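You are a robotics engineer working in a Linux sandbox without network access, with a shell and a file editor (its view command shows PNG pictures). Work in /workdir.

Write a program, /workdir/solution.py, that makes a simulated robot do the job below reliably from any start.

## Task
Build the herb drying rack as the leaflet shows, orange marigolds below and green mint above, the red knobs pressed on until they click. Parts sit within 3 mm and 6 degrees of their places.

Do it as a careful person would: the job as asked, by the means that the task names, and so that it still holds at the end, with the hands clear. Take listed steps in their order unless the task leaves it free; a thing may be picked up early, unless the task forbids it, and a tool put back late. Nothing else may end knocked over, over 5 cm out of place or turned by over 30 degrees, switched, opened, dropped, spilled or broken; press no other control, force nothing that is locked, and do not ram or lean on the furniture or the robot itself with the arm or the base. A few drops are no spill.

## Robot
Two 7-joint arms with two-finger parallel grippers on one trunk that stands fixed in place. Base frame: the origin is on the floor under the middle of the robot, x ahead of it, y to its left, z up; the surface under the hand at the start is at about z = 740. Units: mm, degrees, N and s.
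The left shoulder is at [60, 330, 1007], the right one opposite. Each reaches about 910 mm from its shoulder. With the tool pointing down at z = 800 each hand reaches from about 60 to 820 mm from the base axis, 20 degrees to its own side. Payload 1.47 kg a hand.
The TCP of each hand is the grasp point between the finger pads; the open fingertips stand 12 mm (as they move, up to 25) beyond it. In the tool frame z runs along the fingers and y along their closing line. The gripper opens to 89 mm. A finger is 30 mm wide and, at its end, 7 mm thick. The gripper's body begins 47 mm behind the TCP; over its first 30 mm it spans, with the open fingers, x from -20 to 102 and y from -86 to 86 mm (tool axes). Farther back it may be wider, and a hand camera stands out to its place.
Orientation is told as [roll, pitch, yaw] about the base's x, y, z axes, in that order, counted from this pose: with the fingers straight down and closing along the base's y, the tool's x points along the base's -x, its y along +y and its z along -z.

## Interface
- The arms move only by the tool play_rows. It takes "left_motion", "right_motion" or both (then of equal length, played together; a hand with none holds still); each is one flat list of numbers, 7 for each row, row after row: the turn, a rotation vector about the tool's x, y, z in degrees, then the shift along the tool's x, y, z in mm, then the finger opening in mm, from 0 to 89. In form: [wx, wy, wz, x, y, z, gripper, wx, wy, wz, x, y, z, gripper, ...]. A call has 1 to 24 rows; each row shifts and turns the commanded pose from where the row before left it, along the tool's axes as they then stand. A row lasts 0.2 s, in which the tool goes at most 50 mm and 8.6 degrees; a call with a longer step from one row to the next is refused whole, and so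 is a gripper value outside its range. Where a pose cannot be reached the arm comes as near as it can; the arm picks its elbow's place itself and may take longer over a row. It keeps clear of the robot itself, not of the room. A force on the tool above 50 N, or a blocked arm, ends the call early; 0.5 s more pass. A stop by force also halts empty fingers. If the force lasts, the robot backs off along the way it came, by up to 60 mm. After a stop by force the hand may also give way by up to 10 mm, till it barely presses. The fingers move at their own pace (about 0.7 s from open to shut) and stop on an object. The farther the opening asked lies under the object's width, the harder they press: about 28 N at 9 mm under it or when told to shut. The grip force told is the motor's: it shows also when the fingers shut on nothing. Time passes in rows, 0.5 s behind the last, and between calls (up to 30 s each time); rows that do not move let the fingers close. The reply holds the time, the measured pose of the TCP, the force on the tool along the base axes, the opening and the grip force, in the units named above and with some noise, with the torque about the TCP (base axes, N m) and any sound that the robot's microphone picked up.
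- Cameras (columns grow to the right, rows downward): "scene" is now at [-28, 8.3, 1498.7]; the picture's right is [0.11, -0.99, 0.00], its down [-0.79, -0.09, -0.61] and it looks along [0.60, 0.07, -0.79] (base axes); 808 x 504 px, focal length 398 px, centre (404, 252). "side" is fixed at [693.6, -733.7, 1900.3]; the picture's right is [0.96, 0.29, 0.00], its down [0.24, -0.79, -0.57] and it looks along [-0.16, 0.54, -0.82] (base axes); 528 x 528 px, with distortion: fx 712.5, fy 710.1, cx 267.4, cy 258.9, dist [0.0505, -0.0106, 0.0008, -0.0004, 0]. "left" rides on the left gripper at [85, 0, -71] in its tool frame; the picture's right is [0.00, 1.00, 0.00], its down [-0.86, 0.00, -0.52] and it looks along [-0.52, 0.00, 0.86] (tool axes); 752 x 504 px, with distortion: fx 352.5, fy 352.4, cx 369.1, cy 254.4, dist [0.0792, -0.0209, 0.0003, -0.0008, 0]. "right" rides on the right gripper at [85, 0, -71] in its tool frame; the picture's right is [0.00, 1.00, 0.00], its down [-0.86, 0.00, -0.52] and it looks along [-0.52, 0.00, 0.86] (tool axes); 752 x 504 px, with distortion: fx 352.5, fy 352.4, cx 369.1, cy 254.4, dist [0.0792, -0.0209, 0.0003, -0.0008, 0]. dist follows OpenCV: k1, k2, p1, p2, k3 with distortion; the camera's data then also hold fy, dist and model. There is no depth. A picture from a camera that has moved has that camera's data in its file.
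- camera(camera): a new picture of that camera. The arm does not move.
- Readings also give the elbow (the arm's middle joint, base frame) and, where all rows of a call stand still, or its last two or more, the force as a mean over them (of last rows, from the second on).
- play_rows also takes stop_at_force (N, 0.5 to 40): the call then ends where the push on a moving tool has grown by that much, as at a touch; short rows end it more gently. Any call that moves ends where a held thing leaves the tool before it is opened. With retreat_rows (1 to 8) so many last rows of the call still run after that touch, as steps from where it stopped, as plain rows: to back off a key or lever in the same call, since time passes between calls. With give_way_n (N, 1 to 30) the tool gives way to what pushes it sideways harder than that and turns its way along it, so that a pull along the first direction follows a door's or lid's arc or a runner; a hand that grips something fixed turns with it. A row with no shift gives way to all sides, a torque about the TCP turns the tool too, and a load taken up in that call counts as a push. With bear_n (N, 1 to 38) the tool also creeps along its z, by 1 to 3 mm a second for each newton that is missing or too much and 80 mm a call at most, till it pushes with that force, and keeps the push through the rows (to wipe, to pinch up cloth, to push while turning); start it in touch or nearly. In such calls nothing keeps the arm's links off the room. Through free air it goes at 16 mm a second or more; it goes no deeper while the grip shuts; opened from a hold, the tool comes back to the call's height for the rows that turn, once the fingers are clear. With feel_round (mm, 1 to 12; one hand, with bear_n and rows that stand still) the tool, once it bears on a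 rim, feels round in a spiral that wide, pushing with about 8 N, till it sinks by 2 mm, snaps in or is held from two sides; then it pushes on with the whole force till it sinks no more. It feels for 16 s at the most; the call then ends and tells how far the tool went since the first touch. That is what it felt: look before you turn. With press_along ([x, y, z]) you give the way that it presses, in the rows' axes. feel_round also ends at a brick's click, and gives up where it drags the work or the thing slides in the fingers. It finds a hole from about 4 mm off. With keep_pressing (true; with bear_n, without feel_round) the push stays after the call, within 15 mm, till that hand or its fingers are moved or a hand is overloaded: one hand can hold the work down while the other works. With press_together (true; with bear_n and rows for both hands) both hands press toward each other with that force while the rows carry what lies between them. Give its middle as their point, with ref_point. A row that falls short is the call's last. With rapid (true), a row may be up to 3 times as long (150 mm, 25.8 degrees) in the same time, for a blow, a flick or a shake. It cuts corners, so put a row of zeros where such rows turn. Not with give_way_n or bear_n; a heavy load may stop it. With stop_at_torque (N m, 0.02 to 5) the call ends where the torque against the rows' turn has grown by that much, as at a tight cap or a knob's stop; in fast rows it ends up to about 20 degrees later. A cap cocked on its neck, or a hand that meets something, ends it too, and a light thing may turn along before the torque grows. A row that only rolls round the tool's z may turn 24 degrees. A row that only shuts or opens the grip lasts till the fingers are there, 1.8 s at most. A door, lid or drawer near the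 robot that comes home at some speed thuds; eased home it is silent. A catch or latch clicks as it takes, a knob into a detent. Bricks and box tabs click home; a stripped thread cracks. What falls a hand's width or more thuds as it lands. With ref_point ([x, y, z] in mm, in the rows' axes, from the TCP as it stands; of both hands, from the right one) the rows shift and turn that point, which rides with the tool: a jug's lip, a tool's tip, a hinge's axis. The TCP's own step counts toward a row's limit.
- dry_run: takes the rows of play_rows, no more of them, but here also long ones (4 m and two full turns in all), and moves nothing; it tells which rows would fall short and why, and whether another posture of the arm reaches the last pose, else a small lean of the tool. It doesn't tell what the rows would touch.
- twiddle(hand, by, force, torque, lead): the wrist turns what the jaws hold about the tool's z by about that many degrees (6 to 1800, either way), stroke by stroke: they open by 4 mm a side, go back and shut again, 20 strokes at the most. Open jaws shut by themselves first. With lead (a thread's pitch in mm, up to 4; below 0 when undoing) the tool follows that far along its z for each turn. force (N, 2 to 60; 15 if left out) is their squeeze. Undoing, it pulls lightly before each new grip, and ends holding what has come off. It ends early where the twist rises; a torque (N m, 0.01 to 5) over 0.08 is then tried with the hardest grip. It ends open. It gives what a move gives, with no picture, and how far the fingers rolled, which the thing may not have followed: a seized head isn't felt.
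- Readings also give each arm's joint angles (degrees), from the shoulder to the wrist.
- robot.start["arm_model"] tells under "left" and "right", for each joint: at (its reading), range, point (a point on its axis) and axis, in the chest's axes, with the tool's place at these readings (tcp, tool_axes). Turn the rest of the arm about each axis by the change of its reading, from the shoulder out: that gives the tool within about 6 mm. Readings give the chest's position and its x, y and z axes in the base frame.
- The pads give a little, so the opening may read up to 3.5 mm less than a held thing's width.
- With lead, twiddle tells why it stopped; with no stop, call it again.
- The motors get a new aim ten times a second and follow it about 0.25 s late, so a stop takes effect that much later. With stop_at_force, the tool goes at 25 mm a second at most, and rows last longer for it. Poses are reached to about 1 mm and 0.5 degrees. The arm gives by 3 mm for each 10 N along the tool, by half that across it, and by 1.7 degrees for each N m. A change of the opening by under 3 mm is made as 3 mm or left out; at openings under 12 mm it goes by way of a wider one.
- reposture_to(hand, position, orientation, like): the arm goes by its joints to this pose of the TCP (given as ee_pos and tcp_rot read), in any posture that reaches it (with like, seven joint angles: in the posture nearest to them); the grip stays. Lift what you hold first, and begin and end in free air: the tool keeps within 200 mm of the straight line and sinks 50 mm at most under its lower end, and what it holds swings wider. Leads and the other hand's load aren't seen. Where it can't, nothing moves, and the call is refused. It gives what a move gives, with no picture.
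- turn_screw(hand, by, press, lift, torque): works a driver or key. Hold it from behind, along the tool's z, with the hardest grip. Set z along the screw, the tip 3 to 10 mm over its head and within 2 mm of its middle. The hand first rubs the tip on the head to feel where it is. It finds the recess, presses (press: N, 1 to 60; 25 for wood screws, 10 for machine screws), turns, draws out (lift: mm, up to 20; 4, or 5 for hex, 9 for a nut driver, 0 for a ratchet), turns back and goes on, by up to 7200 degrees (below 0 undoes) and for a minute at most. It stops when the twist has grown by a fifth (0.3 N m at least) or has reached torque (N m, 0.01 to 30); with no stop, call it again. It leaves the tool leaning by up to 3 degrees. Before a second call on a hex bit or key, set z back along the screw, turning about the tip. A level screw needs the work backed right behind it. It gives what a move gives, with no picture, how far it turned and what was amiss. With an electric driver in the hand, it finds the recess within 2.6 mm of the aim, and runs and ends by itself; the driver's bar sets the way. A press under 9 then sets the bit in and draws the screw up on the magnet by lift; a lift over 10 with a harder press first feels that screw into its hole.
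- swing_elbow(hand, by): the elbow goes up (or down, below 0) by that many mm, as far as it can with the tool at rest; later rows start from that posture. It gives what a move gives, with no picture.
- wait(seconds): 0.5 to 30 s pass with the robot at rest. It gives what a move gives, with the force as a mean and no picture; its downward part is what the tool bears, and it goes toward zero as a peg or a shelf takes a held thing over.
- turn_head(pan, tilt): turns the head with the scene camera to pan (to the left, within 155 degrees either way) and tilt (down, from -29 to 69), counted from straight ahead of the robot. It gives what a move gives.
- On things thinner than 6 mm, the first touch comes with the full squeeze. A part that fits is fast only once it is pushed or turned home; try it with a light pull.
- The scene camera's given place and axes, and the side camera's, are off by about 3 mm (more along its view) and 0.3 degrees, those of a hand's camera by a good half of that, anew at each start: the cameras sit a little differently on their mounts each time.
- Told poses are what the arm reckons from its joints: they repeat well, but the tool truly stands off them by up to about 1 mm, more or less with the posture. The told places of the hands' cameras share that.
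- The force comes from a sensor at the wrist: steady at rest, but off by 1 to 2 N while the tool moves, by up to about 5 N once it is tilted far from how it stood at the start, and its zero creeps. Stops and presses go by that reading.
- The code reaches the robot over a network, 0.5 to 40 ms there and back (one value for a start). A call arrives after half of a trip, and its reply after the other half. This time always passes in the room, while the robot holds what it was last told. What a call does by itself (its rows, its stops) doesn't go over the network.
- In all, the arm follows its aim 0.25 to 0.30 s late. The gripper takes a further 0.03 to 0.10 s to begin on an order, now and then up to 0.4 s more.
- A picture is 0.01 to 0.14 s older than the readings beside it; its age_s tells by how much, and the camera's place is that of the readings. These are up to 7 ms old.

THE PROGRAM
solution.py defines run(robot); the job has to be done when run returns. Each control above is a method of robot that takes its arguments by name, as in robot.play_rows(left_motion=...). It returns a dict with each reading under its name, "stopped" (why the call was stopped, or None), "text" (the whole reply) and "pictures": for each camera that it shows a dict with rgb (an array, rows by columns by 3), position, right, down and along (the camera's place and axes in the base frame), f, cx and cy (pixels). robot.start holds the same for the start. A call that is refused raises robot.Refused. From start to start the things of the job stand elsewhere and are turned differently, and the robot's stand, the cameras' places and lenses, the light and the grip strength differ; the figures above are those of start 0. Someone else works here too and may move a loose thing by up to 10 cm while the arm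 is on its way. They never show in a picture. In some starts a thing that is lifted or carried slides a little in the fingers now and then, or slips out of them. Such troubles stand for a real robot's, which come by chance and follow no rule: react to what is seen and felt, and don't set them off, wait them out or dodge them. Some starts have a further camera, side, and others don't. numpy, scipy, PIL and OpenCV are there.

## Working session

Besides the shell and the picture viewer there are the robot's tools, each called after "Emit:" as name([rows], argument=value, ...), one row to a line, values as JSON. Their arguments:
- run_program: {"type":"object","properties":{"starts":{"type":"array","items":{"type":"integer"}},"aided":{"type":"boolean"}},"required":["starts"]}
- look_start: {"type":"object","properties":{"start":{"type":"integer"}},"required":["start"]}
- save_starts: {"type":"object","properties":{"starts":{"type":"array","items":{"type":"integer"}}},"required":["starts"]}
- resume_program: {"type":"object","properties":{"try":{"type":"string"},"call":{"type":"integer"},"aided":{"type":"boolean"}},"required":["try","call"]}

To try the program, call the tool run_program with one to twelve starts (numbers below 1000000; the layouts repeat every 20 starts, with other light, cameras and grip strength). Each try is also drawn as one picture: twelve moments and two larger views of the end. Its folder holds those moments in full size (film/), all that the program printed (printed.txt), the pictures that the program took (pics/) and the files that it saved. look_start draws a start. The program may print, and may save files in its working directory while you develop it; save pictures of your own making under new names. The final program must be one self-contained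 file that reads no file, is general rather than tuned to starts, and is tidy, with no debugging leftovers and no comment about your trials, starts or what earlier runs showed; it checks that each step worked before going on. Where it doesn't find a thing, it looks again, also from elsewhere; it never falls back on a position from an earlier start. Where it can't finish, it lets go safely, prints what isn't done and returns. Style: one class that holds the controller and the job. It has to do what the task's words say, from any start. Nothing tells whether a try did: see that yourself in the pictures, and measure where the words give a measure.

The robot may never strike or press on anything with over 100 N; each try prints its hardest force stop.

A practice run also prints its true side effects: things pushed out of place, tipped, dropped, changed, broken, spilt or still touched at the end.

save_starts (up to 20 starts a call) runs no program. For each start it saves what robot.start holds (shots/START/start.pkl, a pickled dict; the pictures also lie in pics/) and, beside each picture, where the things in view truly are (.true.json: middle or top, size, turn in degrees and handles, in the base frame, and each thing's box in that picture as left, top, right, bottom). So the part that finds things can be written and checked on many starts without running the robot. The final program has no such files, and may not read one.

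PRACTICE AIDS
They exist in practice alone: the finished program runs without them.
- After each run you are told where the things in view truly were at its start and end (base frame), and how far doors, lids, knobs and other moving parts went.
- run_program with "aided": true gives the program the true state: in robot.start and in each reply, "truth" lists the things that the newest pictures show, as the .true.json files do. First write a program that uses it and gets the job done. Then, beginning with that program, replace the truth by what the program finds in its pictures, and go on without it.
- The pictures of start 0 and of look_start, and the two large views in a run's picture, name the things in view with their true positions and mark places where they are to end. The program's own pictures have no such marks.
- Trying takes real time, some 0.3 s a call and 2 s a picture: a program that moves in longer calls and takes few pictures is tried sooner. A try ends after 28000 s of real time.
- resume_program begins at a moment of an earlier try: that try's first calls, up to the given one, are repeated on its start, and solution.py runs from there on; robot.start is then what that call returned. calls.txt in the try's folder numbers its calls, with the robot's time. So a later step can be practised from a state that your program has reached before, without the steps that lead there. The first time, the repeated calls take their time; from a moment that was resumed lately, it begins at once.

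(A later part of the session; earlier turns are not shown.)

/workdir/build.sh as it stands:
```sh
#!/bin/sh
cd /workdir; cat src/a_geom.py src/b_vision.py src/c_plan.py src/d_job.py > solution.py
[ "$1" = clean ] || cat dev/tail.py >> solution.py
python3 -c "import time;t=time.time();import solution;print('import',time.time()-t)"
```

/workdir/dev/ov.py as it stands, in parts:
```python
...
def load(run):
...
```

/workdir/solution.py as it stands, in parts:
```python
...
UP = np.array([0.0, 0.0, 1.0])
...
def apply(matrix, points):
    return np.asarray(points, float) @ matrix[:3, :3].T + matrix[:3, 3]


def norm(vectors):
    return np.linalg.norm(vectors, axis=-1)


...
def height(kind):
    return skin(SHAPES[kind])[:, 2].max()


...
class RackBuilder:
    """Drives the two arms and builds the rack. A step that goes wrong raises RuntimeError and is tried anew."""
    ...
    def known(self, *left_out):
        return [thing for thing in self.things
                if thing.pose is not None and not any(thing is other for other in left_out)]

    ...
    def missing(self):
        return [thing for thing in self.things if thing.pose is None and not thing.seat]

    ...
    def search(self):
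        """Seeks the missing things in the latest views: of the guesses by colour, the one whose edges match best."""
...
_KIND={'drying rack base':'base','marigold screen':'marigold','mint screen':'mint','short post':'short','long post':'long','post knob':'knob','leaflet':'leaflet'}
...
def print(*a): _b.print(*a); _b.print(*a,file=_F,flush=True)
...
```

```bash
cd /workdir; sed -n 1,310p src/d_job.py
```

```text
# ---------------------------------------------------------------- the job

# For each step, in the leaflet's order: the height of the part's foot over the table, and how deep the pins go in.
STEPS = {"short": (22.0, 15.0), "marigold": (72.0, 31.0), "long": (88.0, 15.0), "mint": (158.0, 28.0),
         "knob": (174.0, 12.0)}
NAMES = {"short": "short post", "long": "long post", "marigold": "marigold screen", "mint": "mint screen",
         "knob": "knob", "base": "base", "leaflet": "leaflet"}
LOOKOUTS = [(330, 420), (330, -270), (330, 80), (600, 430), (600, -280), (560, 80), (420, 600), (420, -480)]
RESTS = {"left": upright_tool((330, 520, 1040), 100), "right": upright_tool((330, -520, 1040), -100)}


class RackBuilder:
    """Drives the two arms and builds the rack. A step that goes wrong raises RuntimeError and is tried anew."""

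    def __init__(self, robot):
        self.robot, self.readings, self.snapped = robot, robot.start, False
        self.aims = {hand: self.tool(hand) for hand in SHOULDERS}
        self.openings = dict.fromkeys(SHOULDERS, 89.0)
        pictures = robot.start["pictures"]
        self.mounts = {hand: mount_error(make_view(pictures[hand], self.tool(hand), 89.0)) for hand in SHOULDERS}
        self.views = [make_view(pictures[hand], self.tool(hand), 89.0, self.mounts[hand]) for hand in SHOULDERS]
        self.things = [SimpleNamespace(kind=kind, shape=shape, pose=None, last=None, seat=None, fast=False, tries=0)
                       for kind, shape in SHAPES.items() for _ in range(4 if kind in ROUND else 1)]
        self.base = next(thing for thing in self.things if thing.kind == "base")
        self.seats = [SimpleNamespace(kind=kind, offset=pose((x, y, level)), depth=depth)
                      for kind, (level, depth) in STEPS.items() for x, y in (CORNERS if kind in ROUND else [(0, 0)])]
        self.load, self.area, self.busy = None, None, "left"

    # ------------------------------------------------------------ moving

    def tool(self, hand):
        turn = Rotation.from_euler("xyz", self.readings[f"{hand}_tcp_rot"], degrees=True).as_matrix()
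        return pose(self.readings[f"{hand}_ee_pos"], turn @ DOWN)

    def present_twist(self, hand):
        """The arm's twist, counted on past 0 or 360 if the last joint stands that way."""
        joint = self.readings[f"{hand}_joint angles"][6] * (1 if hand == "left" else -1) + 180
        return joint + wrap(twist(hand, self.aims[hand]) - joint)

    def play(self, hand, poses, **options):
        """Leads a hand through the poses; tells whether it got to the last one without a stop."""
        for first in range(0, len(poses), 24):
            batch = poses[first:first + 24]
            motion = {f"{hand}_motion": rows(self.aims[hand], batch, self.openings[hand])}
            self.readings = self.robot.play_rows(**motion, **options)
            self.snapped |= any(sound in str(self.readings.get("heard")) for sound in ("snap", "click"))
            stopped, tool = self.readings["stopped"], self.tool(hand)
            off = inverse(batch[-1]) @ tool
            turn, shift = rotation_vector(off[:3, :3]), off[:3, 3]
            steady = not stopped and "bear_n" not in options and norm(shift) < 2 and norm(turn) < 1
            self.aims[hand] = batch[-1] @ pose(0.3 * shift, rotation(0.3 * turn)) if steady else tool
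            if self.load and self.load.hand == hand:
                self.load.part.pose = tool @ self.load.grip
                if "left the tool" in str(stopped) or self.readings[f"{hand}_grip_width"] < 4:
                    part, self.load = self.load.part, None
                    self.lose(part)
                    raise RuntimeError(f"a {NAMES[part.kind]} slipped out of the fingers")
            if stopped:
                return False
        return True

    def move(self, hand, target, swivel=0.0, gently=False):
        """Moves a hand in a straight line; gently, it stops at a touch."""
        options = {"stop_at_force": 8} if gently else {}
        for _ in range(3):
            if not self.play(hand, line(self.aims[hand], target, 28 if self.load else 42, swivel), **options):
                raise RuntimeError(f"the {hand} hand was stopped: {self.readings['stopped']}")
            if norm(self.tool(hand)[:3, 3] - target[:3, 3]) < 2.5:
                return
            swivel = 0.0
        raise RuntimeError(f"the {hand} hand does not get to where it should")

    def stay(self, hand, count=1, **options):
        self.play(hand, np.tile(self.aims[hand], (count, 1, 1)), **options)

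    def set_fingers(self, hand, opening):
        self.openings[hand] = float(opening)
        self.stay(hand)
        return self.readings[f"{hand}_grip_width"]

    def bear(self, hand, force, count, **options):
        """Pushes straight down with that force."""
        self.stay(hand, count, bear_n=force, press_along=(-self.tool(hand)[2, :3]).tolist(), **options)

    def way(self, hand, start, start_twist, end, load):
        """Up from the start and across to over the end, as (pose over the start, pose over the end, swivel)."""
        points = skin(gripper(50.0))
        if load:
            points = np.vstack([points, apply(load.grip, skin(load.part.shape))])
        swivel = swivel_between(hand, start, start_twist, end)
        return *flight(start, end, swivel, points, self.known(load and load.part)), swivel

    def park(self, hand):
        """Takes a hand to its rest, where the arm gets the posture that keeps its joints farthest from their stops."""
        self.busy = hand
        self.travel(hand, RESTS[hand])
        joints = self.readings[f"{hand}_joint angles"]
        if abs(joints[2]) > 25:
            with suppress(self.robot.Refused):
                self.readings = self.robot.reposture_to(hand=hand, position=self.readings[f"{hand}_ee_pos"],
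                                                        orientation=self.readings[f"{hand}_tcp_rot"],
                                                        like=[-35, -28, 0, 125, 0, 84, joints[6]])
                self.aims[hand] = self.tool(hand)

    def employ(self, hand):
        """Makes room for a hand: the other one goes to its rest."""
        if hand != self.busy:
            self.park(self.busy)
            self.busy = hand

    def travel(self, hand, end):
        """Takes a hand over everything to the end pose, or to as near over it as is safe at speed."""
        self.employ(hand)
        first, last, swivel = self.way(hand, self.aims[hand], self.present_twist(hand), end, self.load)
        if first[2, 3] > self.aims[hand][2, 3] + 1:
            self.move(hand, first)
        self.move(hand, last, swivel)

    def reaches(self, hand, stops, load=None):
        """Can the arm travel to these poses in turn? It carries the load on from the first."""
        self.employ(hand)
        path, here, wrung = [], self.aims[hand], self.present_twist(hand)
        for stop in stops:
            first, last, swivel = self.way(hand, here, wrung, stop, load if path else None)
            across = line(first, last, 20, swivel)
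            path += [first, *across[np.linspace(0, len(across) - 1, 7).astype(int)[1:]], stop]
            here, wrung = stop, twist(hand, stop)
        try:
            reply = self.robot.dry_run(**{f"{hand}_motion": rows(self.aims[hand], np.array(path), self.openings[hand])})
        except self.robot.Refused:
            return False
        return "fall short" not in reply["text"]

    # ------------------------------------------------------------ knowing where things are

    def known(self, *left_out):
        return [thing for thing in self.things
                if thing.pose is not None and not any(thing is other for other in left_out)]

    def rack(self):
        return [thing for thing in self.things if thing is self.base or thing.seat]

    def deck(self):
        """The rack's highest flat piece, by which it is recognised."""
        return max((thing for thing in self.rack() if thing.kind not in ROUND),
                   key=lambda thing: thing.seat.offset[2, 3] if thing.seat else 0)

    def put_rack(self, place, offset=np.eye(4)):
        """Stands the rack level on the table, so that its point with this offset from the base is at the place."""
        self.base.pose = pose((*place[:2, 3], TABLE + offset[2, 3])) @ spins(heading(place[:3, 0])) @ inverse(offset)
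        for thing in self.things:
            if thing.seat:
                thing.pose = self.base.pose @ thing.seat.offset

    def open_seats(self, kind=None):
        return [seat for seat in self.seats
                if kind in (None, seat.kind) and not any(thing.seat is seat for thing in self.things)]

    def settle(self, part):
        """Counts a part as built in if it is on an open seat; tells whether it is."""
        for seat in self.open_seats(part.kind):
            aside, above, tilt = misfit(part.kind, part.pose, self.base.pose @ seat.offset)
            if aside < 4 and -4 < above < (5 if part.kind == "knob" else 3) and tilt < (10 if part.kind in ROUND else 2):
                part.seat, part.pose = seat, self.base.pose @ seat.offset
                part.fast, part.tries = part.kind != "knob", 0
                return True
        return False

    def lose(self, thing):
        """Notes that a thing is no longer where it was; earlier views are then out of date."""
        for piece in self.rack() if thing is self.base else [thing]:
            piece.last, piece.pose = piece.pose, None
        self.views = []

    def look(self, hand):
        """Takes a picture, and notes which things are gone from where they were."""
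        picture = self.robot.camera(camera=hand)["pictures"][hand]
        view = make_view(picture, self.tool(hand), self.readings[f"{hand}_grip_width"], self.mounts[hand])
        for thing in self.known(self.load and self.load.part):
            if thing.kind != "leaflet" and thing.pose is not None and (thing is self.deck() or not thing.seat):
                score = agreement([view], thing.kind, thing.pose[None])[0]
                if score < -0.3 and agreement([without(view, self.known(thing))], thing.kind, thing.pose[None]) < -0.3:
                    if thing is self.deck() or not self.measure(thing, view):
                        self.lose(self.base if thing is self.deck() else thing)
        self.views = [view] if self.load else [*self.views, view]
        return view

    def measure(self, thing, view):
        """Corrects the pose of a loose thing; tells whether the view shows it."""
        others = self.known(thing)
        place, score = polish([without(view, others)], thing.kind, thing.pose, *doubt(thing.kind, thing.pose, 4))
        place, share = fit_resting(view, thing.kind, place, others)
        if score < 0.35 or share < 0.45:
            return False
        thing.pose = turned_like(thing.kind, place, thing.pose)
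        return True

    def missing(self):
        return [thing for thing in self.things if thing.pose is None and not thing.seat]

    def guesses(self, thing, views):
        """Poses in which the views' colours may show a missing thing, as (agreement, pose); of a rack, its deck.

        A part that got lost may lie anyhow, or be on a seat or on its pins."""
        if thing is self.base:
            deck = self.deck()
            return candidates(views, deck.kind, self.known(), TABLE + (deck.seat.offset[2, 3] if deck.seat else 0))
        if thing.last is None or thing.kind == "leaflet":
            return candidates(views, thing.kind, self.known(), TABLE)
        found = candidates(views, thing.kind, self.known())
        for seat in self.open_seats(thing.kind) if self.base.pose is not None else ():
            for share, free in product((0, 0.5, 1), (False, True)):
                place = raised(self.base.pose @ seat.offset, seat.depth * share)
                place, score = polish(views, thing.kind, place, *doubt(thing.kind, place, 1.5 + 1.5 * free, free))
                found.append((score * (0.72 if free else 1 - 0.1 * share), place))
        return found

    def search(self):
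        """Seeks the missing things in the latest views: of the guesses by colour, the one whose edges match best."""
        for thing in self.missing() if self.views else ():
            sought, others = self.deck() if thing is self.base else thing, self.known()
            views, found = [without(view, others) for view in self.views[-6:]], []
            for score, place in sorted(self.guesses(thing, views), key=lambda guess: -guess[0])[:6]:
                if score < (0.55 if slant(place[:3, 2]) < 4 else 0.7):
                    continue
                share = 1.0
                if thing.kind != "leaflet":
                    view = max(views, key=lambda view: agreement([view], sought.kind, place[None])[0])
                    place, share = fit_resting(view, sought.kind, place, others)
                if share > 0.62 and clearance(others, apply(place, skin(sought.shape))) > -6:
                    found.append((min(score, 1.5) / 2 + share, place))
                if share > 0.85 and found:
                    break
            if found:
                place = max(found, key=lambda entry: entry[0])[1]
                if thing is not self.base:
                    thing.pose = place
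                else:
                    place = place if thing.last is None else turned_like("base", place, thing.last)
                    self.put_rack(place, sought.seat.offset if sought.seat else np.eye(4))

    def look_at(self, spot):
        """Takes a picture of a spot on the table, from a side from which it has not lately been seen."""
        options = []
        for hand, distance, level in product(SHOULDERS, (40, 140, 240), (1000, 1060)):
            tools = upright_tool((*spot, level), np.arange(0, 360, 20)) @ pose((distance, 0, 0))
            costs = strain(hand, tools) + distance / 200 + (hand != self.busy) / 2 + (1060 - level) / 200
            costs += np.abs(twist(hand, tools) - self.present_twist(hand)) / 400
            for view in self.views:
                costs += np.maximum(220 - norm((tools @ (85, 0, -71, 1))[:, :3] - view.eye), 0) / 40
            options += [(cost, hand, tool) for cost, tool in zip(costs, tools) if np.isfinite(cost)]
        for _, hand, tool in sorted(options, key=lambda option: option[0])[:6]:
            if self.reaches(hand, [tool]):
                self.openings[hand] = 89.0
                self.travel(hand, tool)
                self.look(hand)
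                return

    def find(self, wanted):
        """Looks for the missing things, first where they last were and then all over, until the wanted are found."""
        self.search()
        lately = [thing.last[:2, 3] for thing in wanted if thing.pose is None and thing.last is not None]
        for spot in lately * 3 + LOOKOUTS * 2:
            if all(thing.pose is not None for thing in wanted):
                return
            self.look_at(spot)
            self.search()

    def sight_rack(self, view, seat):
        """Corrects the rack's pose, most of all about this seat, as far as the view shows it."""
        if self.base.pose is not None:
            pieces = self.rack()
            others, frame = self.known(*pieces), self.base.pose @ seat.offset
            if len(visible_edges(view, pieces, others)[0]) < 40:
                return
            spread = np.array([0.2, 0.2, 1.0, 3.0, 3.0, 1.0])
            motion, _ = fit_edges(view, pieces, others, frame, spread)
            step, share = refine(view, [body(piece.shape, motion @ piece.pose) for piece in pieces], others,
                                 motion @ frame, 0.4 * spread, np.zeros(6), focus=frame[:3, 3] if seat.kind in ROUND else None)
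            seen = step @ motion @ frame
            if share > (0.45 if norm(seen[:3, 3] - frame[:3, 3]) < 3 else 0.62):
                self.put_rack(seen, seat.offset)
                return
            self.lose(self.base)
        raise RuntimeError("the rack is not where it was")

    def sight_load(self, view):
        """Corrects how the part sits in the fingers; tells whether the view shows it there."""
        part, tool = self.load.part, self.tool(self.load.hand)
        frame = tool @ pose(UP * 13)
        turn = 6.0 if part.kind in ROUND else 4.0
        place, _ = polish([without(view, [])], part.kind, part.pose, frame, np.array([0.2, turn, 0.2, 3, 1.5, 3]))
        fits = [(fit_edges(view, [body(part.shape, start)], [], frame, np.array([0.4, turn / 2, 0.4, 2, 2, 2])), start)
                for start in (part.pose, place)]
        (motion, share), start = max(fits, key=lambda fit: fit[0][1])
        if share < 0.45:
            return False
        part.pose = motion @ start
        self.load.grip = inverse(tool) @ part.pose
        return True

    # ------------------------------------------------------------ handling parts

    def plan(self, part, goals, seating):
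        twists = {hand: self.present_twist(hand) for hand in SHOULDERS}
        for plan in transfers(part, goals, self.known(part), twists, seating):
            load = SimpleNamespace(part=part, grip=inverse(plan.pick) @ plan.start)
            if self.reaches(plan.hand, [plan.pick, plan.put], load):
                return plan
        return None
```

```bash
cd /workdir; sed -n 311,620p src/d_job.py; cat dev/t_plan.py; cat dev/rs.py
```

```text
    def free_places(self, part, goal):
        """Free places on the table from which the part can be taken on to the goal, as lists of (pose, cost).

        The upright ones come first; a part that lies and cannot be stood up may then be laid elsewhere."""
        things, shape = self.known(part), skin(part.shape)
        spots = grid(np.arange(250, 700, 30), np.arange(-450, 600, 30), (TABLE,))
        spots = spots[(self.area.find_simplex(spots[:, :2]) >= 0) & (norm(spots - part.pose[:3, 3]) > 50)]
        least, room = (25.0, 80.0) if part.kind in ROUND else (75.0, 135.0)
        rooms = np.array([clearance(things, spot + np.outer((10, 60), UP), room) for spot in spots])
        spots, rooms = spots[rooms > least], rooms[rooms > least]
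        costs = (room - rooms) / 15 + norm(spots - part.pose[:3, 3]) / 400
        for turns, middle, _ in attitudes(part.kind)[:1 if slant(part.pose[:3, 2]) < 10 else 2]:
            places = pose(spots + UP * middle)[:, None] @ turns[::3]
            if slant(turns[0, :3, 2]) < 10:
                totals = costs[:, None] + onward(part.kind, places, goal, things)
            else:
                reach = np.min([np.abs(norm((spots - at)[:, :2]) - 440) for at in SHOULDERS.values()], axis=0)
                totals = np.broadcast_to((costs + reach / 50)[:, None], places.shape[:2])
            best = sorted(zip(places.reshape(-1, 4, 4), totals.ravel()), key=lambda entry: entry[1])[:400]
            yield [(place, cost) for place, cost in best
                   if np.isfinite(cost) and clearance(things, apply(place, shape)) > 12]

    def pick(self, part, plan):
        """Comes down on the part in stages, looking at each, and grips it."""
        hand, opening = plan.hand, opening_for(plan.width)
        part.tries += 1
        handle, part.pose = inverse(plan.start) @ plan.pick, plan.start
        self.openings[hand] = opening
        self.travel(hand, plan.pick)
        tips = apply(plan.pick, skin(fingers(opening)))[:, 2].min()
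        over = apply(part.pose, skin(part.shape))[:, 2].max() + 15 - tips
        for lift in (over, 0, 0) if self.aims[hand][2, 3] - plan.pick[2, 3] > over + 25 else (0, 0):
            view = self.look(hand)
            if part.pose is None or not self.measure(part, view):
                if part.pose is not None:
                    self.lose(part)
                raise RuntimeError(f"a {NAMES[part.kind]} is not where it was")
            for thing in self.known(*self.rack(), part):
                if thing.kind != "leaflet" and norm(thing.pose[:2, 3] - part.pose[:2, 3]) < 130:
                    self.measure(thing, view)
            tool = part.pose @ handle
            if self.missing() and self.views == [view]:
                self.search()
            if not np.isfinite(crowding(self.known(part), tool, opening)):
                raise RuntimeError(f"there is no room to take a {NAMES[part.kind]} this way")
            above = raised(tool, max(self.aims[hand][2, 3] - tool[2, 3], 0))
            if norm(above[:3, 3] - self.aims[hand][:3, 3]) > 4:
                self.move(hand, above, gently=True)
            if norm(raised(tool, lift)[:3, 3] - self.aims[hand][:3, 3]) > 1.5:
                self.move(hand, raised(tool, lift), gently=True)
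        width = self.set_fingers(hand, 0)
        if abs(width - plan.width + 0.5) > 4.5:
            self.lose(part)
            raise RuntimeError(f"the fingers missed a {NAMES[part.kind]}")
        self.load = SimpleNamespace(hand=hand, part=part, width=width, origin=part.pose,
                                    grip=inverse(self.tool(hand)) @ part.pose)

    def release(self):
        """Opens the fingers and lifts them off the part."""
        load, self.load, self.views = self.load, None, []
        self.set_fingers(load.hand, opening_for(load.width - 6))
        tips = apply(self.aims[load.hand], skin(fingers(load.width)))[:, 2].min()
        top = apply(load.part.pose, skin(load.part.shape))[:, 2].max()
        self.move(load.hand, raised(self.aims[load.hand], top + 22 - tips))

    def set_down(self, place):
        """Stands or lays the held part on a place, or beside it if that is no longer free."""
        hand, part = self.load.hand, self.load.part
        for _ in range(4):
            self.travel(hand, raised(place, 30) @ inverse(self.load.grip))
            self.sight_load(self.look(hand))
            self.search()
            wanted, place = place, self.free_beside(place)
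            if place is wanted:
                break
        tool = place @ inverse(self.load.grip)
        self.play(hand, line(self.aims[hand], raised(tool, 12), 20), stop_at_force=6)
        if not self.readings["stopped"]:
            self.play(hand, line(self.aims[hand], raised(tool, -8), 1.5), stop_at_force=4)
        self.release()
        if part.pose[2, 3] < place[2, 3] + 4:
            part.pose = place
        if not self.measure(part, self.look(hand)) and part.pose is not None:
            self.lose(part)

    def free_beside(self, place):
        """The place itself if the held part and the hand fit there, else the nearest one where they do."""
        hand, part = self.load.hand, self.load.part
        things, shifts = self.known(part), grid(range(-160, 161, 20), range(-160, 161, 20), (0,))
        for shift in shifts[np.argsort(norm(shifts))]:
            other = pose(shift) @ place if shift.any() else place
            tool = other @ inverse(self.load.grip)
            if shift.any() and not (self.area.find_simplex(other[:2, 3]) >= 0 and np.isfinite(strain(hand, tool))):
                continue
            if (clearance(things, apply(raised(other, 8), skin(part.shape))) > (12 if shift.any() else 1)
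                    and np.isfinite(crowding(things, raised(tool, 5), opening_for(self.load.width - 6)))):
                return other
        return place

    def insert(self, seat, end):
        """Slides the held part onto its pins, lets go of it once it is seen to be on them, and checks it."""
        hand, part = self.load.hand, self.load.part
        offset = inverse(self.base.pose) @ end
        hover, pushes = seat.depth + (30 if part.kind in ROUND else 45), 0
        tool = end @ inverse(self.load.grip)
        for _ in range(8):
            self.travel(hand, raised(tool, hover))
            if self.aims[hand][2, 3] > tool[2, 3] + hover + 10:
                self.move(hand, raised(tool, hover), gently=self.aims[hand][2, 3] < tool[2, 3] + hover + 60)
            view = self.look(hand)
            if not self.sight_load(view):
                raise RuntimeError(f"a {NAMES[part.kind]} is not seen in the fingers")
            self.sight_rack(view, seat)
            self.search()
            loose = self.known(part, *self.rack())
            if clearance(loose, apply(self.base.pose @ offset, skin(part.shape))) < 1:
                raise RuntimeError(f"something is in the way of a {NAMES[part.kind]}")
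            tool = self.base.pose @ offset @ inverse(self.load.grip)
            if norm(tool[:2, 3] - self.aims[hand][:2, 3]) > 8:
                continue
            self.move(hand, raised(tool, seat.depth + 5), gently=True)
            if self.push_on(seat, tool, feel=pushes > 0):
                break
            self.move(hand, raised(self.aims[hand], tool[2, 3] + hover - self.aims[hand][2, 3]))
            pushes += 1
        else:
            raise RuntimeError(f"a {NAMES[part.kind]} does not go on")
        self.release()
        self.confirm(hand, part, seat)

    def push_on(self, seat, tool, feel):
        """Pushes the held part down to the tool pose; tells whether it is well onto its pins."""
        hand, part = self.load.hand, self.load.part
        self.bear(hand, 7, int(seat.depth / 3) + 7)
        if feel and self.tool(hand)[2, 3] - tool[2, 3] > seat.depth - 3:
            self.bear(hand, 8, 1, feel_round=5)
        if 3.5 < self.tool(hand)[2, 3] - tool[2, 3] < seat.depth - 1.5:
            self.bear(hand, 10, int(seat.depth / 3) + 7, give_way_n=2)
        goal = self.base.pose @ seat.offset
        self.sight_load(self.look(hand))
        aside, above, tilt = misfit(part.kind, part.pose, goal)
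        return aside < 7 and -5 < above < seat.depth - 5 and tilt < (15 if part.kind == "knob" else 6)

    def confirm(self, hand, part, seat):
        """Checks that a released part is on its seat, and presses it down if it is not quite."""
        for _ in range(3):
            view = self.look(hand)
            self.sight_rack(view, seat)
            if part.pose is None:
                break
            goal = turned_like(part.kind, self.base.pose @ seat.offset, part.pose)
            fits = [(fit_edges(view, [body(part.shape, place)], self.known(part), place,
                               np.array([1.5, 1.5, 0.5, 1, 1, 3])), place) for place in (goal, part.pose)]
            (motion, share), place = fits[fits[1][0][1] > fits[0][0][1] + 0.08]
            part.pose = motion @ place
            aside, above, tilt = misfit(part.kind, part.pose, goal)
            if share < 0.45 or aside > 5 or above > seat.depth - 3 or tilt > 10:
                break
            if self.settle(part):
                return
            above, opening = self.aims[hand], self.openings[hand]
            self.press(part, seat, 12)
            self.openings[hand] = opening
            self.travel(hand, above)
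        if part.pose is not None:
            self.lose(part)
        raise RuntimeError(f"a {NAMES[part.kind]} is not on its seat")

    def press(self, part, seat, force):
        """Presses on the part's top with the shut fingertips; tells whether it snapped."""
        top = apply(part.pose, UP * height(part.kind))
        tools, options = pressing_tools(top), []
        for hand in SHOULDERS:
            costs = np.maximum(strain(hand, tools), strain(hand, raised(tools, 30))) + slant(-tools[:, :3, 2]) / 18
            costs += (hand != self.busy) / 2 + np.abs(twist(hand, tools) - self.present_twist(hand)) / 200
            costs += part.tries * RANDOM.uniform(0, 0.5, len(costs))
            options += [(cost, hand, tools[index]) for cost, index in choices(tools, costs, self.known(part), 0.0, 3)]
        for _, hand, tool in sorted(options, key=lambda option: option[0]):
            if self.reaches(hand, [tool]):
                break
        else:
            raise RuntimeError(f"no arm can press on a {NAMES[part.kind]}")
        self.openings[hand] = 0.0
        self.travel(hand, raised(tool, 30))
        if self.aims[hand][2, 3] > tool[2, 3] + 40:
            self.move(hand, raised(tool, 30), gently=True)
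        before = self.base.pose @ seat.offset
        self.sight_rack(self.look(hand), seat)
        tool = self.base.pose @ seat.offset @ inverse(before) @ tool
        # The arm gives more along the tool than across it; pushed this way, it presses straight down.
        way = unit(tool[:3, 2] - UP)
        self.move(hand, pose(-6 * way) @ tool, gently=True)
        self.snapped = False
        self.play(hand, line(self.aims[hand], pose(min(0.9 * force, 25) * way) @ tool, 1.4), stop_at_force=force)
        self.move(hand, pose(-30 * way) @ tool)
        return self.snapped

    # ------------------------------------------------------------ the steps

    def pairings(self, parts, seats):
        """All pairs of part and seat, those first that belong to the easiest way of filling the seats."""
        grips = np.array([way[0] for way in seating_handles(parts[0].kind)])

        def effort(kind, place):
            return np.array([min(strain(hand, equivalents(kind, place)[:, None] @ grips).min(), 9)
                             for hand in SHOULDERS])

        goals = [self.base.pose @ seat.offset for seat in seats]
        costs = np.array([[(effort(part.kind, part.pose) + effort(part.kind, raised(goal, 45))
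                            + [0.3 * (hand != self.busy) for hand in SHOULDERS]).min()
                           + norm(part.pose[:3, 3] - goal[:3, 3]) / 1000 for goal in goals] for part in parts])
        costs[linear_sum_assignment(costs)] -= 100
        return [(parts[index // len(seats)], seats[index % len(seats)]) for index in np.argsort(costs, axis=None)]

    def advance(self, kind):
        """Puts one part of this kind on the rack, or else moves one to where it can be taken better.

        Parts that have fallen onto the rack come first, as they would be in the way."""
        loose = [thing for thing in self.things if thing.kind == kind and not thing.seat]
        self.find([self.base, *loose])
        parts = [part for part in loose if part.pose is not None]
        if self.base.pose is None or not parts:
            raise LookupError(f"the {NAMES[kind if self.base.pose is not None else 'base']} is nowhere to be seen")
        if any([self.settle(part) for part in parts]):
            return
        if min(part.tries for part in parts) > 8:
            raise LookupError(f"a {NAMES[kind]} has failed too often")
        parts = [part for part in parts if part.pose[2, 3] > TABLE + 15 and part.tries < 6] or parts
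        pairs = self.pairings(parts, self.open_seats(kind))
        for part, seat in pairs[:len(parts)]:
            plan = self.plan(part, [(self.base.pose @ seat.offset, 0)], seating=True)
            if plan:
                self.pick(part, plan)
                self.insert(seat, plan.end)
                return
        for part, seat in pairs[:len(parts)]:
            for places in filter(None, self.free_places(part, self.base.pose @ seat.offset)):
                plan = self.plan(part, places, seating=False)
                if plan:
                    self.pick(part, plan)
                    self.set_down(plan.end)
                    return
        raise LookupError(f"no arm can bring a {NAMES[kind]} to its place")

    def click(self, knob):
        """Presses a knob home, the harder the more often it has been tried."""
        self.find([self.base])
        if self.base.pose is None:
            raise LookupError("the rack is nowhere to be seen")
        knob.tries += 1
        knob.fast = self.press(knob, knob.seat, min(17 + 6 * knob.tries, 39))

    def let_go(self):
        """Puts back what is held, and lifts the hand clear."""
        hand = self.busy
        for _ in range(3):
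            try:
                if self.load:
                    self.set_down(self.load.origin)
                if 0 < self.openings[hand] < 30 or self.readings[f"{hand}_grip_width"] > self.openings[hand] + 3:
                    self.set_fingers(hand, opening_for(self.readings[f"{hand}_grip_width"]))
                self.travel(hand, self.aims[hand])
                return
            except (RuntimeError, self.robot.Refused) as trouble:
                print(f"While letting go: {trouble}.")

    def build(self):
        self.search()
        self.park("right")
        self.park("left")
        self.find(self.things)
        self.area = Delaunay([thing.pose[:2, 3] for thing in self.known() if thing.kind != "leaflet"])
        for _ in range(50):
            knobs = [thing for thing in self.things if thing.seat and not thing.fast and thing.tries < 4]
            if not knobs and not self.open_seats():
                return
            try:
                if abs(self.readings[f"{self.busy}_joint angles"][0]) > 100:
                    self.park(self.busy)
                if knobs:
                    self.click(knobs[0])
                else:
                    self.advance(self.open_seats()[0].kind)
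            except (RuntimeError, self.robot.Refused) as trouble:
                print(f"Trying again: {trouble}.")
                self.let_go()

    def run(self):
        try:
            self.build()
            self.travel(self.busy, RESTS[self.busy])
        except (LookupError, RuntimeError, self.robot.Refused) as trouble:
            print(f"Stopping: {trouble}.")
            self.let_go()
        undone = [f"a {NAMES[seat.kind]} is not on" for seat in self.open_seats()]
        undone += ["a knob has not clicked" for thing in self.things if thing.seat and not thing.fast]
        print("Not done: " + "; ".join(undone) + "." if undone else "The rack is built.")


def run(robot):
    RackBuilder(robot).run()
import sys,time,json,glob,pickle; sys.path[:0]=['.','dev']
from solution import *
import solution as S
class Fake:
    class Refused(Exception): pass
for i in map(int,sys.argv[1:]):
    r=Fake(); r.start=pickle.load(open(f'shots/{i}/start.pkl','rb')); b=RackBuilder(r)
    T={}
    for f in glob.glob(f'shots/{i}/pics/*.true.json'):
        for t in json.load(open(f))['things']:
            if t['name'] in S._KIND: T[(S._KIND[t['name']],*t['centre'][:2])]=t
    b.search()
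    for th in b.things:
        k=next((k for k in T if k[0]==th.kind),None)
        if k:
            t=T.pop(k); th.pose=pose((*k[1:],TABLE))@spins(t['yaw']+90*(th.kind=='leaflet'))@pose((-96*(th.kind=='leaflet'),0,0))
    b.area=Delaunay([t.pose[:2,3] for t in b.known() if t.kind!='leaflet'])
    b.reaches=lambda *a:True; b.find=lambda w:None
    def pick(part,plan): b.cur=part; b.busy=plan.hand; b.aims[plan.hand]=plan.put
    def insert(seat,end): b.cur.seat=seat; b.cur.tries=0; b.put_rack(b.base.pose)
    def set_down(p): b.cur.pose=p
    b.pick,b.insert,b.set_down=pick,insert,set_down; b.present_twist=lambda h:twist(h,b.aims[h])
    print('=====',i)
    for n in range(20):
        if not b.open_seats(): break
        try: b.advance(b.open_seats()[0].kind)
        except LookupError as e: print('FAIL',e); break
import sys,glob,re
for d in sorted(glob.glob(f'/workdir/runs/{sys.argv[1]}_start*'),key=lambda d:int(d.split('start')[-1])):
    print('=====',d.split('/')[-1])
    L=open((glob.glob(d+'/log.txt')+[d+'/printed.txt'])[0]).read().splitlines()
    started=False
    for l in L:
        started=started or 'PLAN' in l
        if started and (re.search(r'LOSE|Trying|Stopping|While|Not done|built|push_on False|relay|seat None|thud|Error|look_at|found|PRESS.*False|stop_at_force.: 8.*stopped',l)): print(l[:int(sys.argv[2]) if len(sys.argv)>2 else 170])
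    print('dry fails',sum('] dry ' in l for l in L),'give_way',sum('give_way' in l for l in L),'feel',sum('feel_round' in l for l in L),'last',[l[:22] for l in L if l.startswith('[')][-1:])
```

```bash
cd /workdir; ./build.sh; cat > dev/t_search.py <<'E'
import sys,time,json,glob,pickle; sys.path[:0]=['.','dev']
from solution import *
import solution as S
class Fake:
    class Refused(Exception): pass
for i in map(int,sys.argv[1:]):
    r=Fake(); r.start=pickle.load(open(f'shots/{i}/start.pkl','rb')); t0=time.time(); b=RackBuilder(r)
    T={}
    for f in glob.glob(f'shots/{i}/pics/*.true.json'):
        for t in json.load(open(f))['things']:
            if t['name'] in S._KIND: T[(S._KIND[t['name']],*t['centre'][:2])]=t
    b.search()
    out=[]
    for th in b.known():
        c=apply(th.pose,UP*height(th.kind)/2+(96*(th.kind=='leaflet'),0,0))
        e=min([norm(np.array(k[1:])-c[:2]) for k in T if k[0]==th.kind]+[999])
        if e>4: out.append((th.kind,round(e,1),c.round()))
    print(i,'found',len(b.known()),'missing',[t.kind for t in b.missing()],'bad',out,round(time.time()-t0,1))
E
(python3 dev/t_search.py 0 1 2 3 4 5 6 7 8 9 > /tmp/a.txt 2>&1 &  python3 dev/t_search.py 10 11 12 13 14 15 16 17 18 19 > /tmp/b.txt 2>&1; wait); cat /tmp/a.txt /tmp/b.txt
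```

```text
import 0.9260725975036621
0 found 16 missing [] bad [('leaflet', 999, array([874.,  61., 873.]))] 9.4
1 found 13 missing ['knob', 'short', 'long'] bad [] 12.8
2 found 14 missing ['short', 'short'] bad [('leaflet', np.float64(6.6), array([780., 143., 873.])), ('knob', np.float64(5.3), array([619., -48., 754.]))] 10.9
3 found 9 missing ['knob', 'knob', 'short', 'short', 'short', 'long', 'long'] bad [('leaflet', np.float64(37.4), array([796.,  63., 873.]))] 7.4
4 found 16 missing [] bad [('leaflet', 999, array([875., 131., 873.]))] 10.9
5 found 9 missing ['knob', 'knob', 'knob', 'short', 'short', 'long', 'long'] bad [('leaflet', np.float64(4.9), array([829., 222., 873.]))] 7.8
6 found 16 missing [] bad [('leaflet', 999, array([922.,  50., 873.])), ('marigold', np.float64(5.6), array([826., 454., 753.]))] 10.8
7 found 15 missing ['knob'] bad [('leaflet', 999, array([824., 113., 873.]))] 9.5
8 found 14 missing ['long', 'long'] bad [('leaflet', np.float64(5.2), array([771.,  13., 873.]))] 9.1
9 found 11 missing ['knob', 'short', 'long', 'long', 'long'] bad [] 8.6
10 found 12 missing ['knob', 'knob', 'short', 'long'] bad [('leaflet', np.float64(5.2), array([804., 149., 873.]))] 11.9
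11 found 12 missing ['knob', 'short', 'short', 'long'] bad [] 10.4
12 found 13 missing ['knob', 'short', 'short'] bad [('leaflet', 999, array([782., -41., 873.]))] 10.8
13 found 16 missing [] bad [('leaflet', 999, array([796., 105., 873.]))] 13.3
14 found 14 missing ['knob', 'short'] bad [('leaflet', np.float64(4.4), array([773.,  85., 873.]))] 8.7
15 found 14 missing ['knob', 'long'] bad [('leaflet', 999, array([819., 171., 873.]))] 8.2
16 found 8 missing ['knob', 'knob', 'short', 'short', 'short', 'long', 'long', 'long'] bad [] 8.1
17 found 7 missing ['knob', 'knob', 'knob', 'short', 'short', 'short', 'long', 'long', 'long'] bad [] 7.0
18 found 14 missing ['knob', 'long'] bad [('leaflet', 999, array([858.,   9., 873.]))] 8.2
19 found 15 missing ['short'] bad [] 11.3
```

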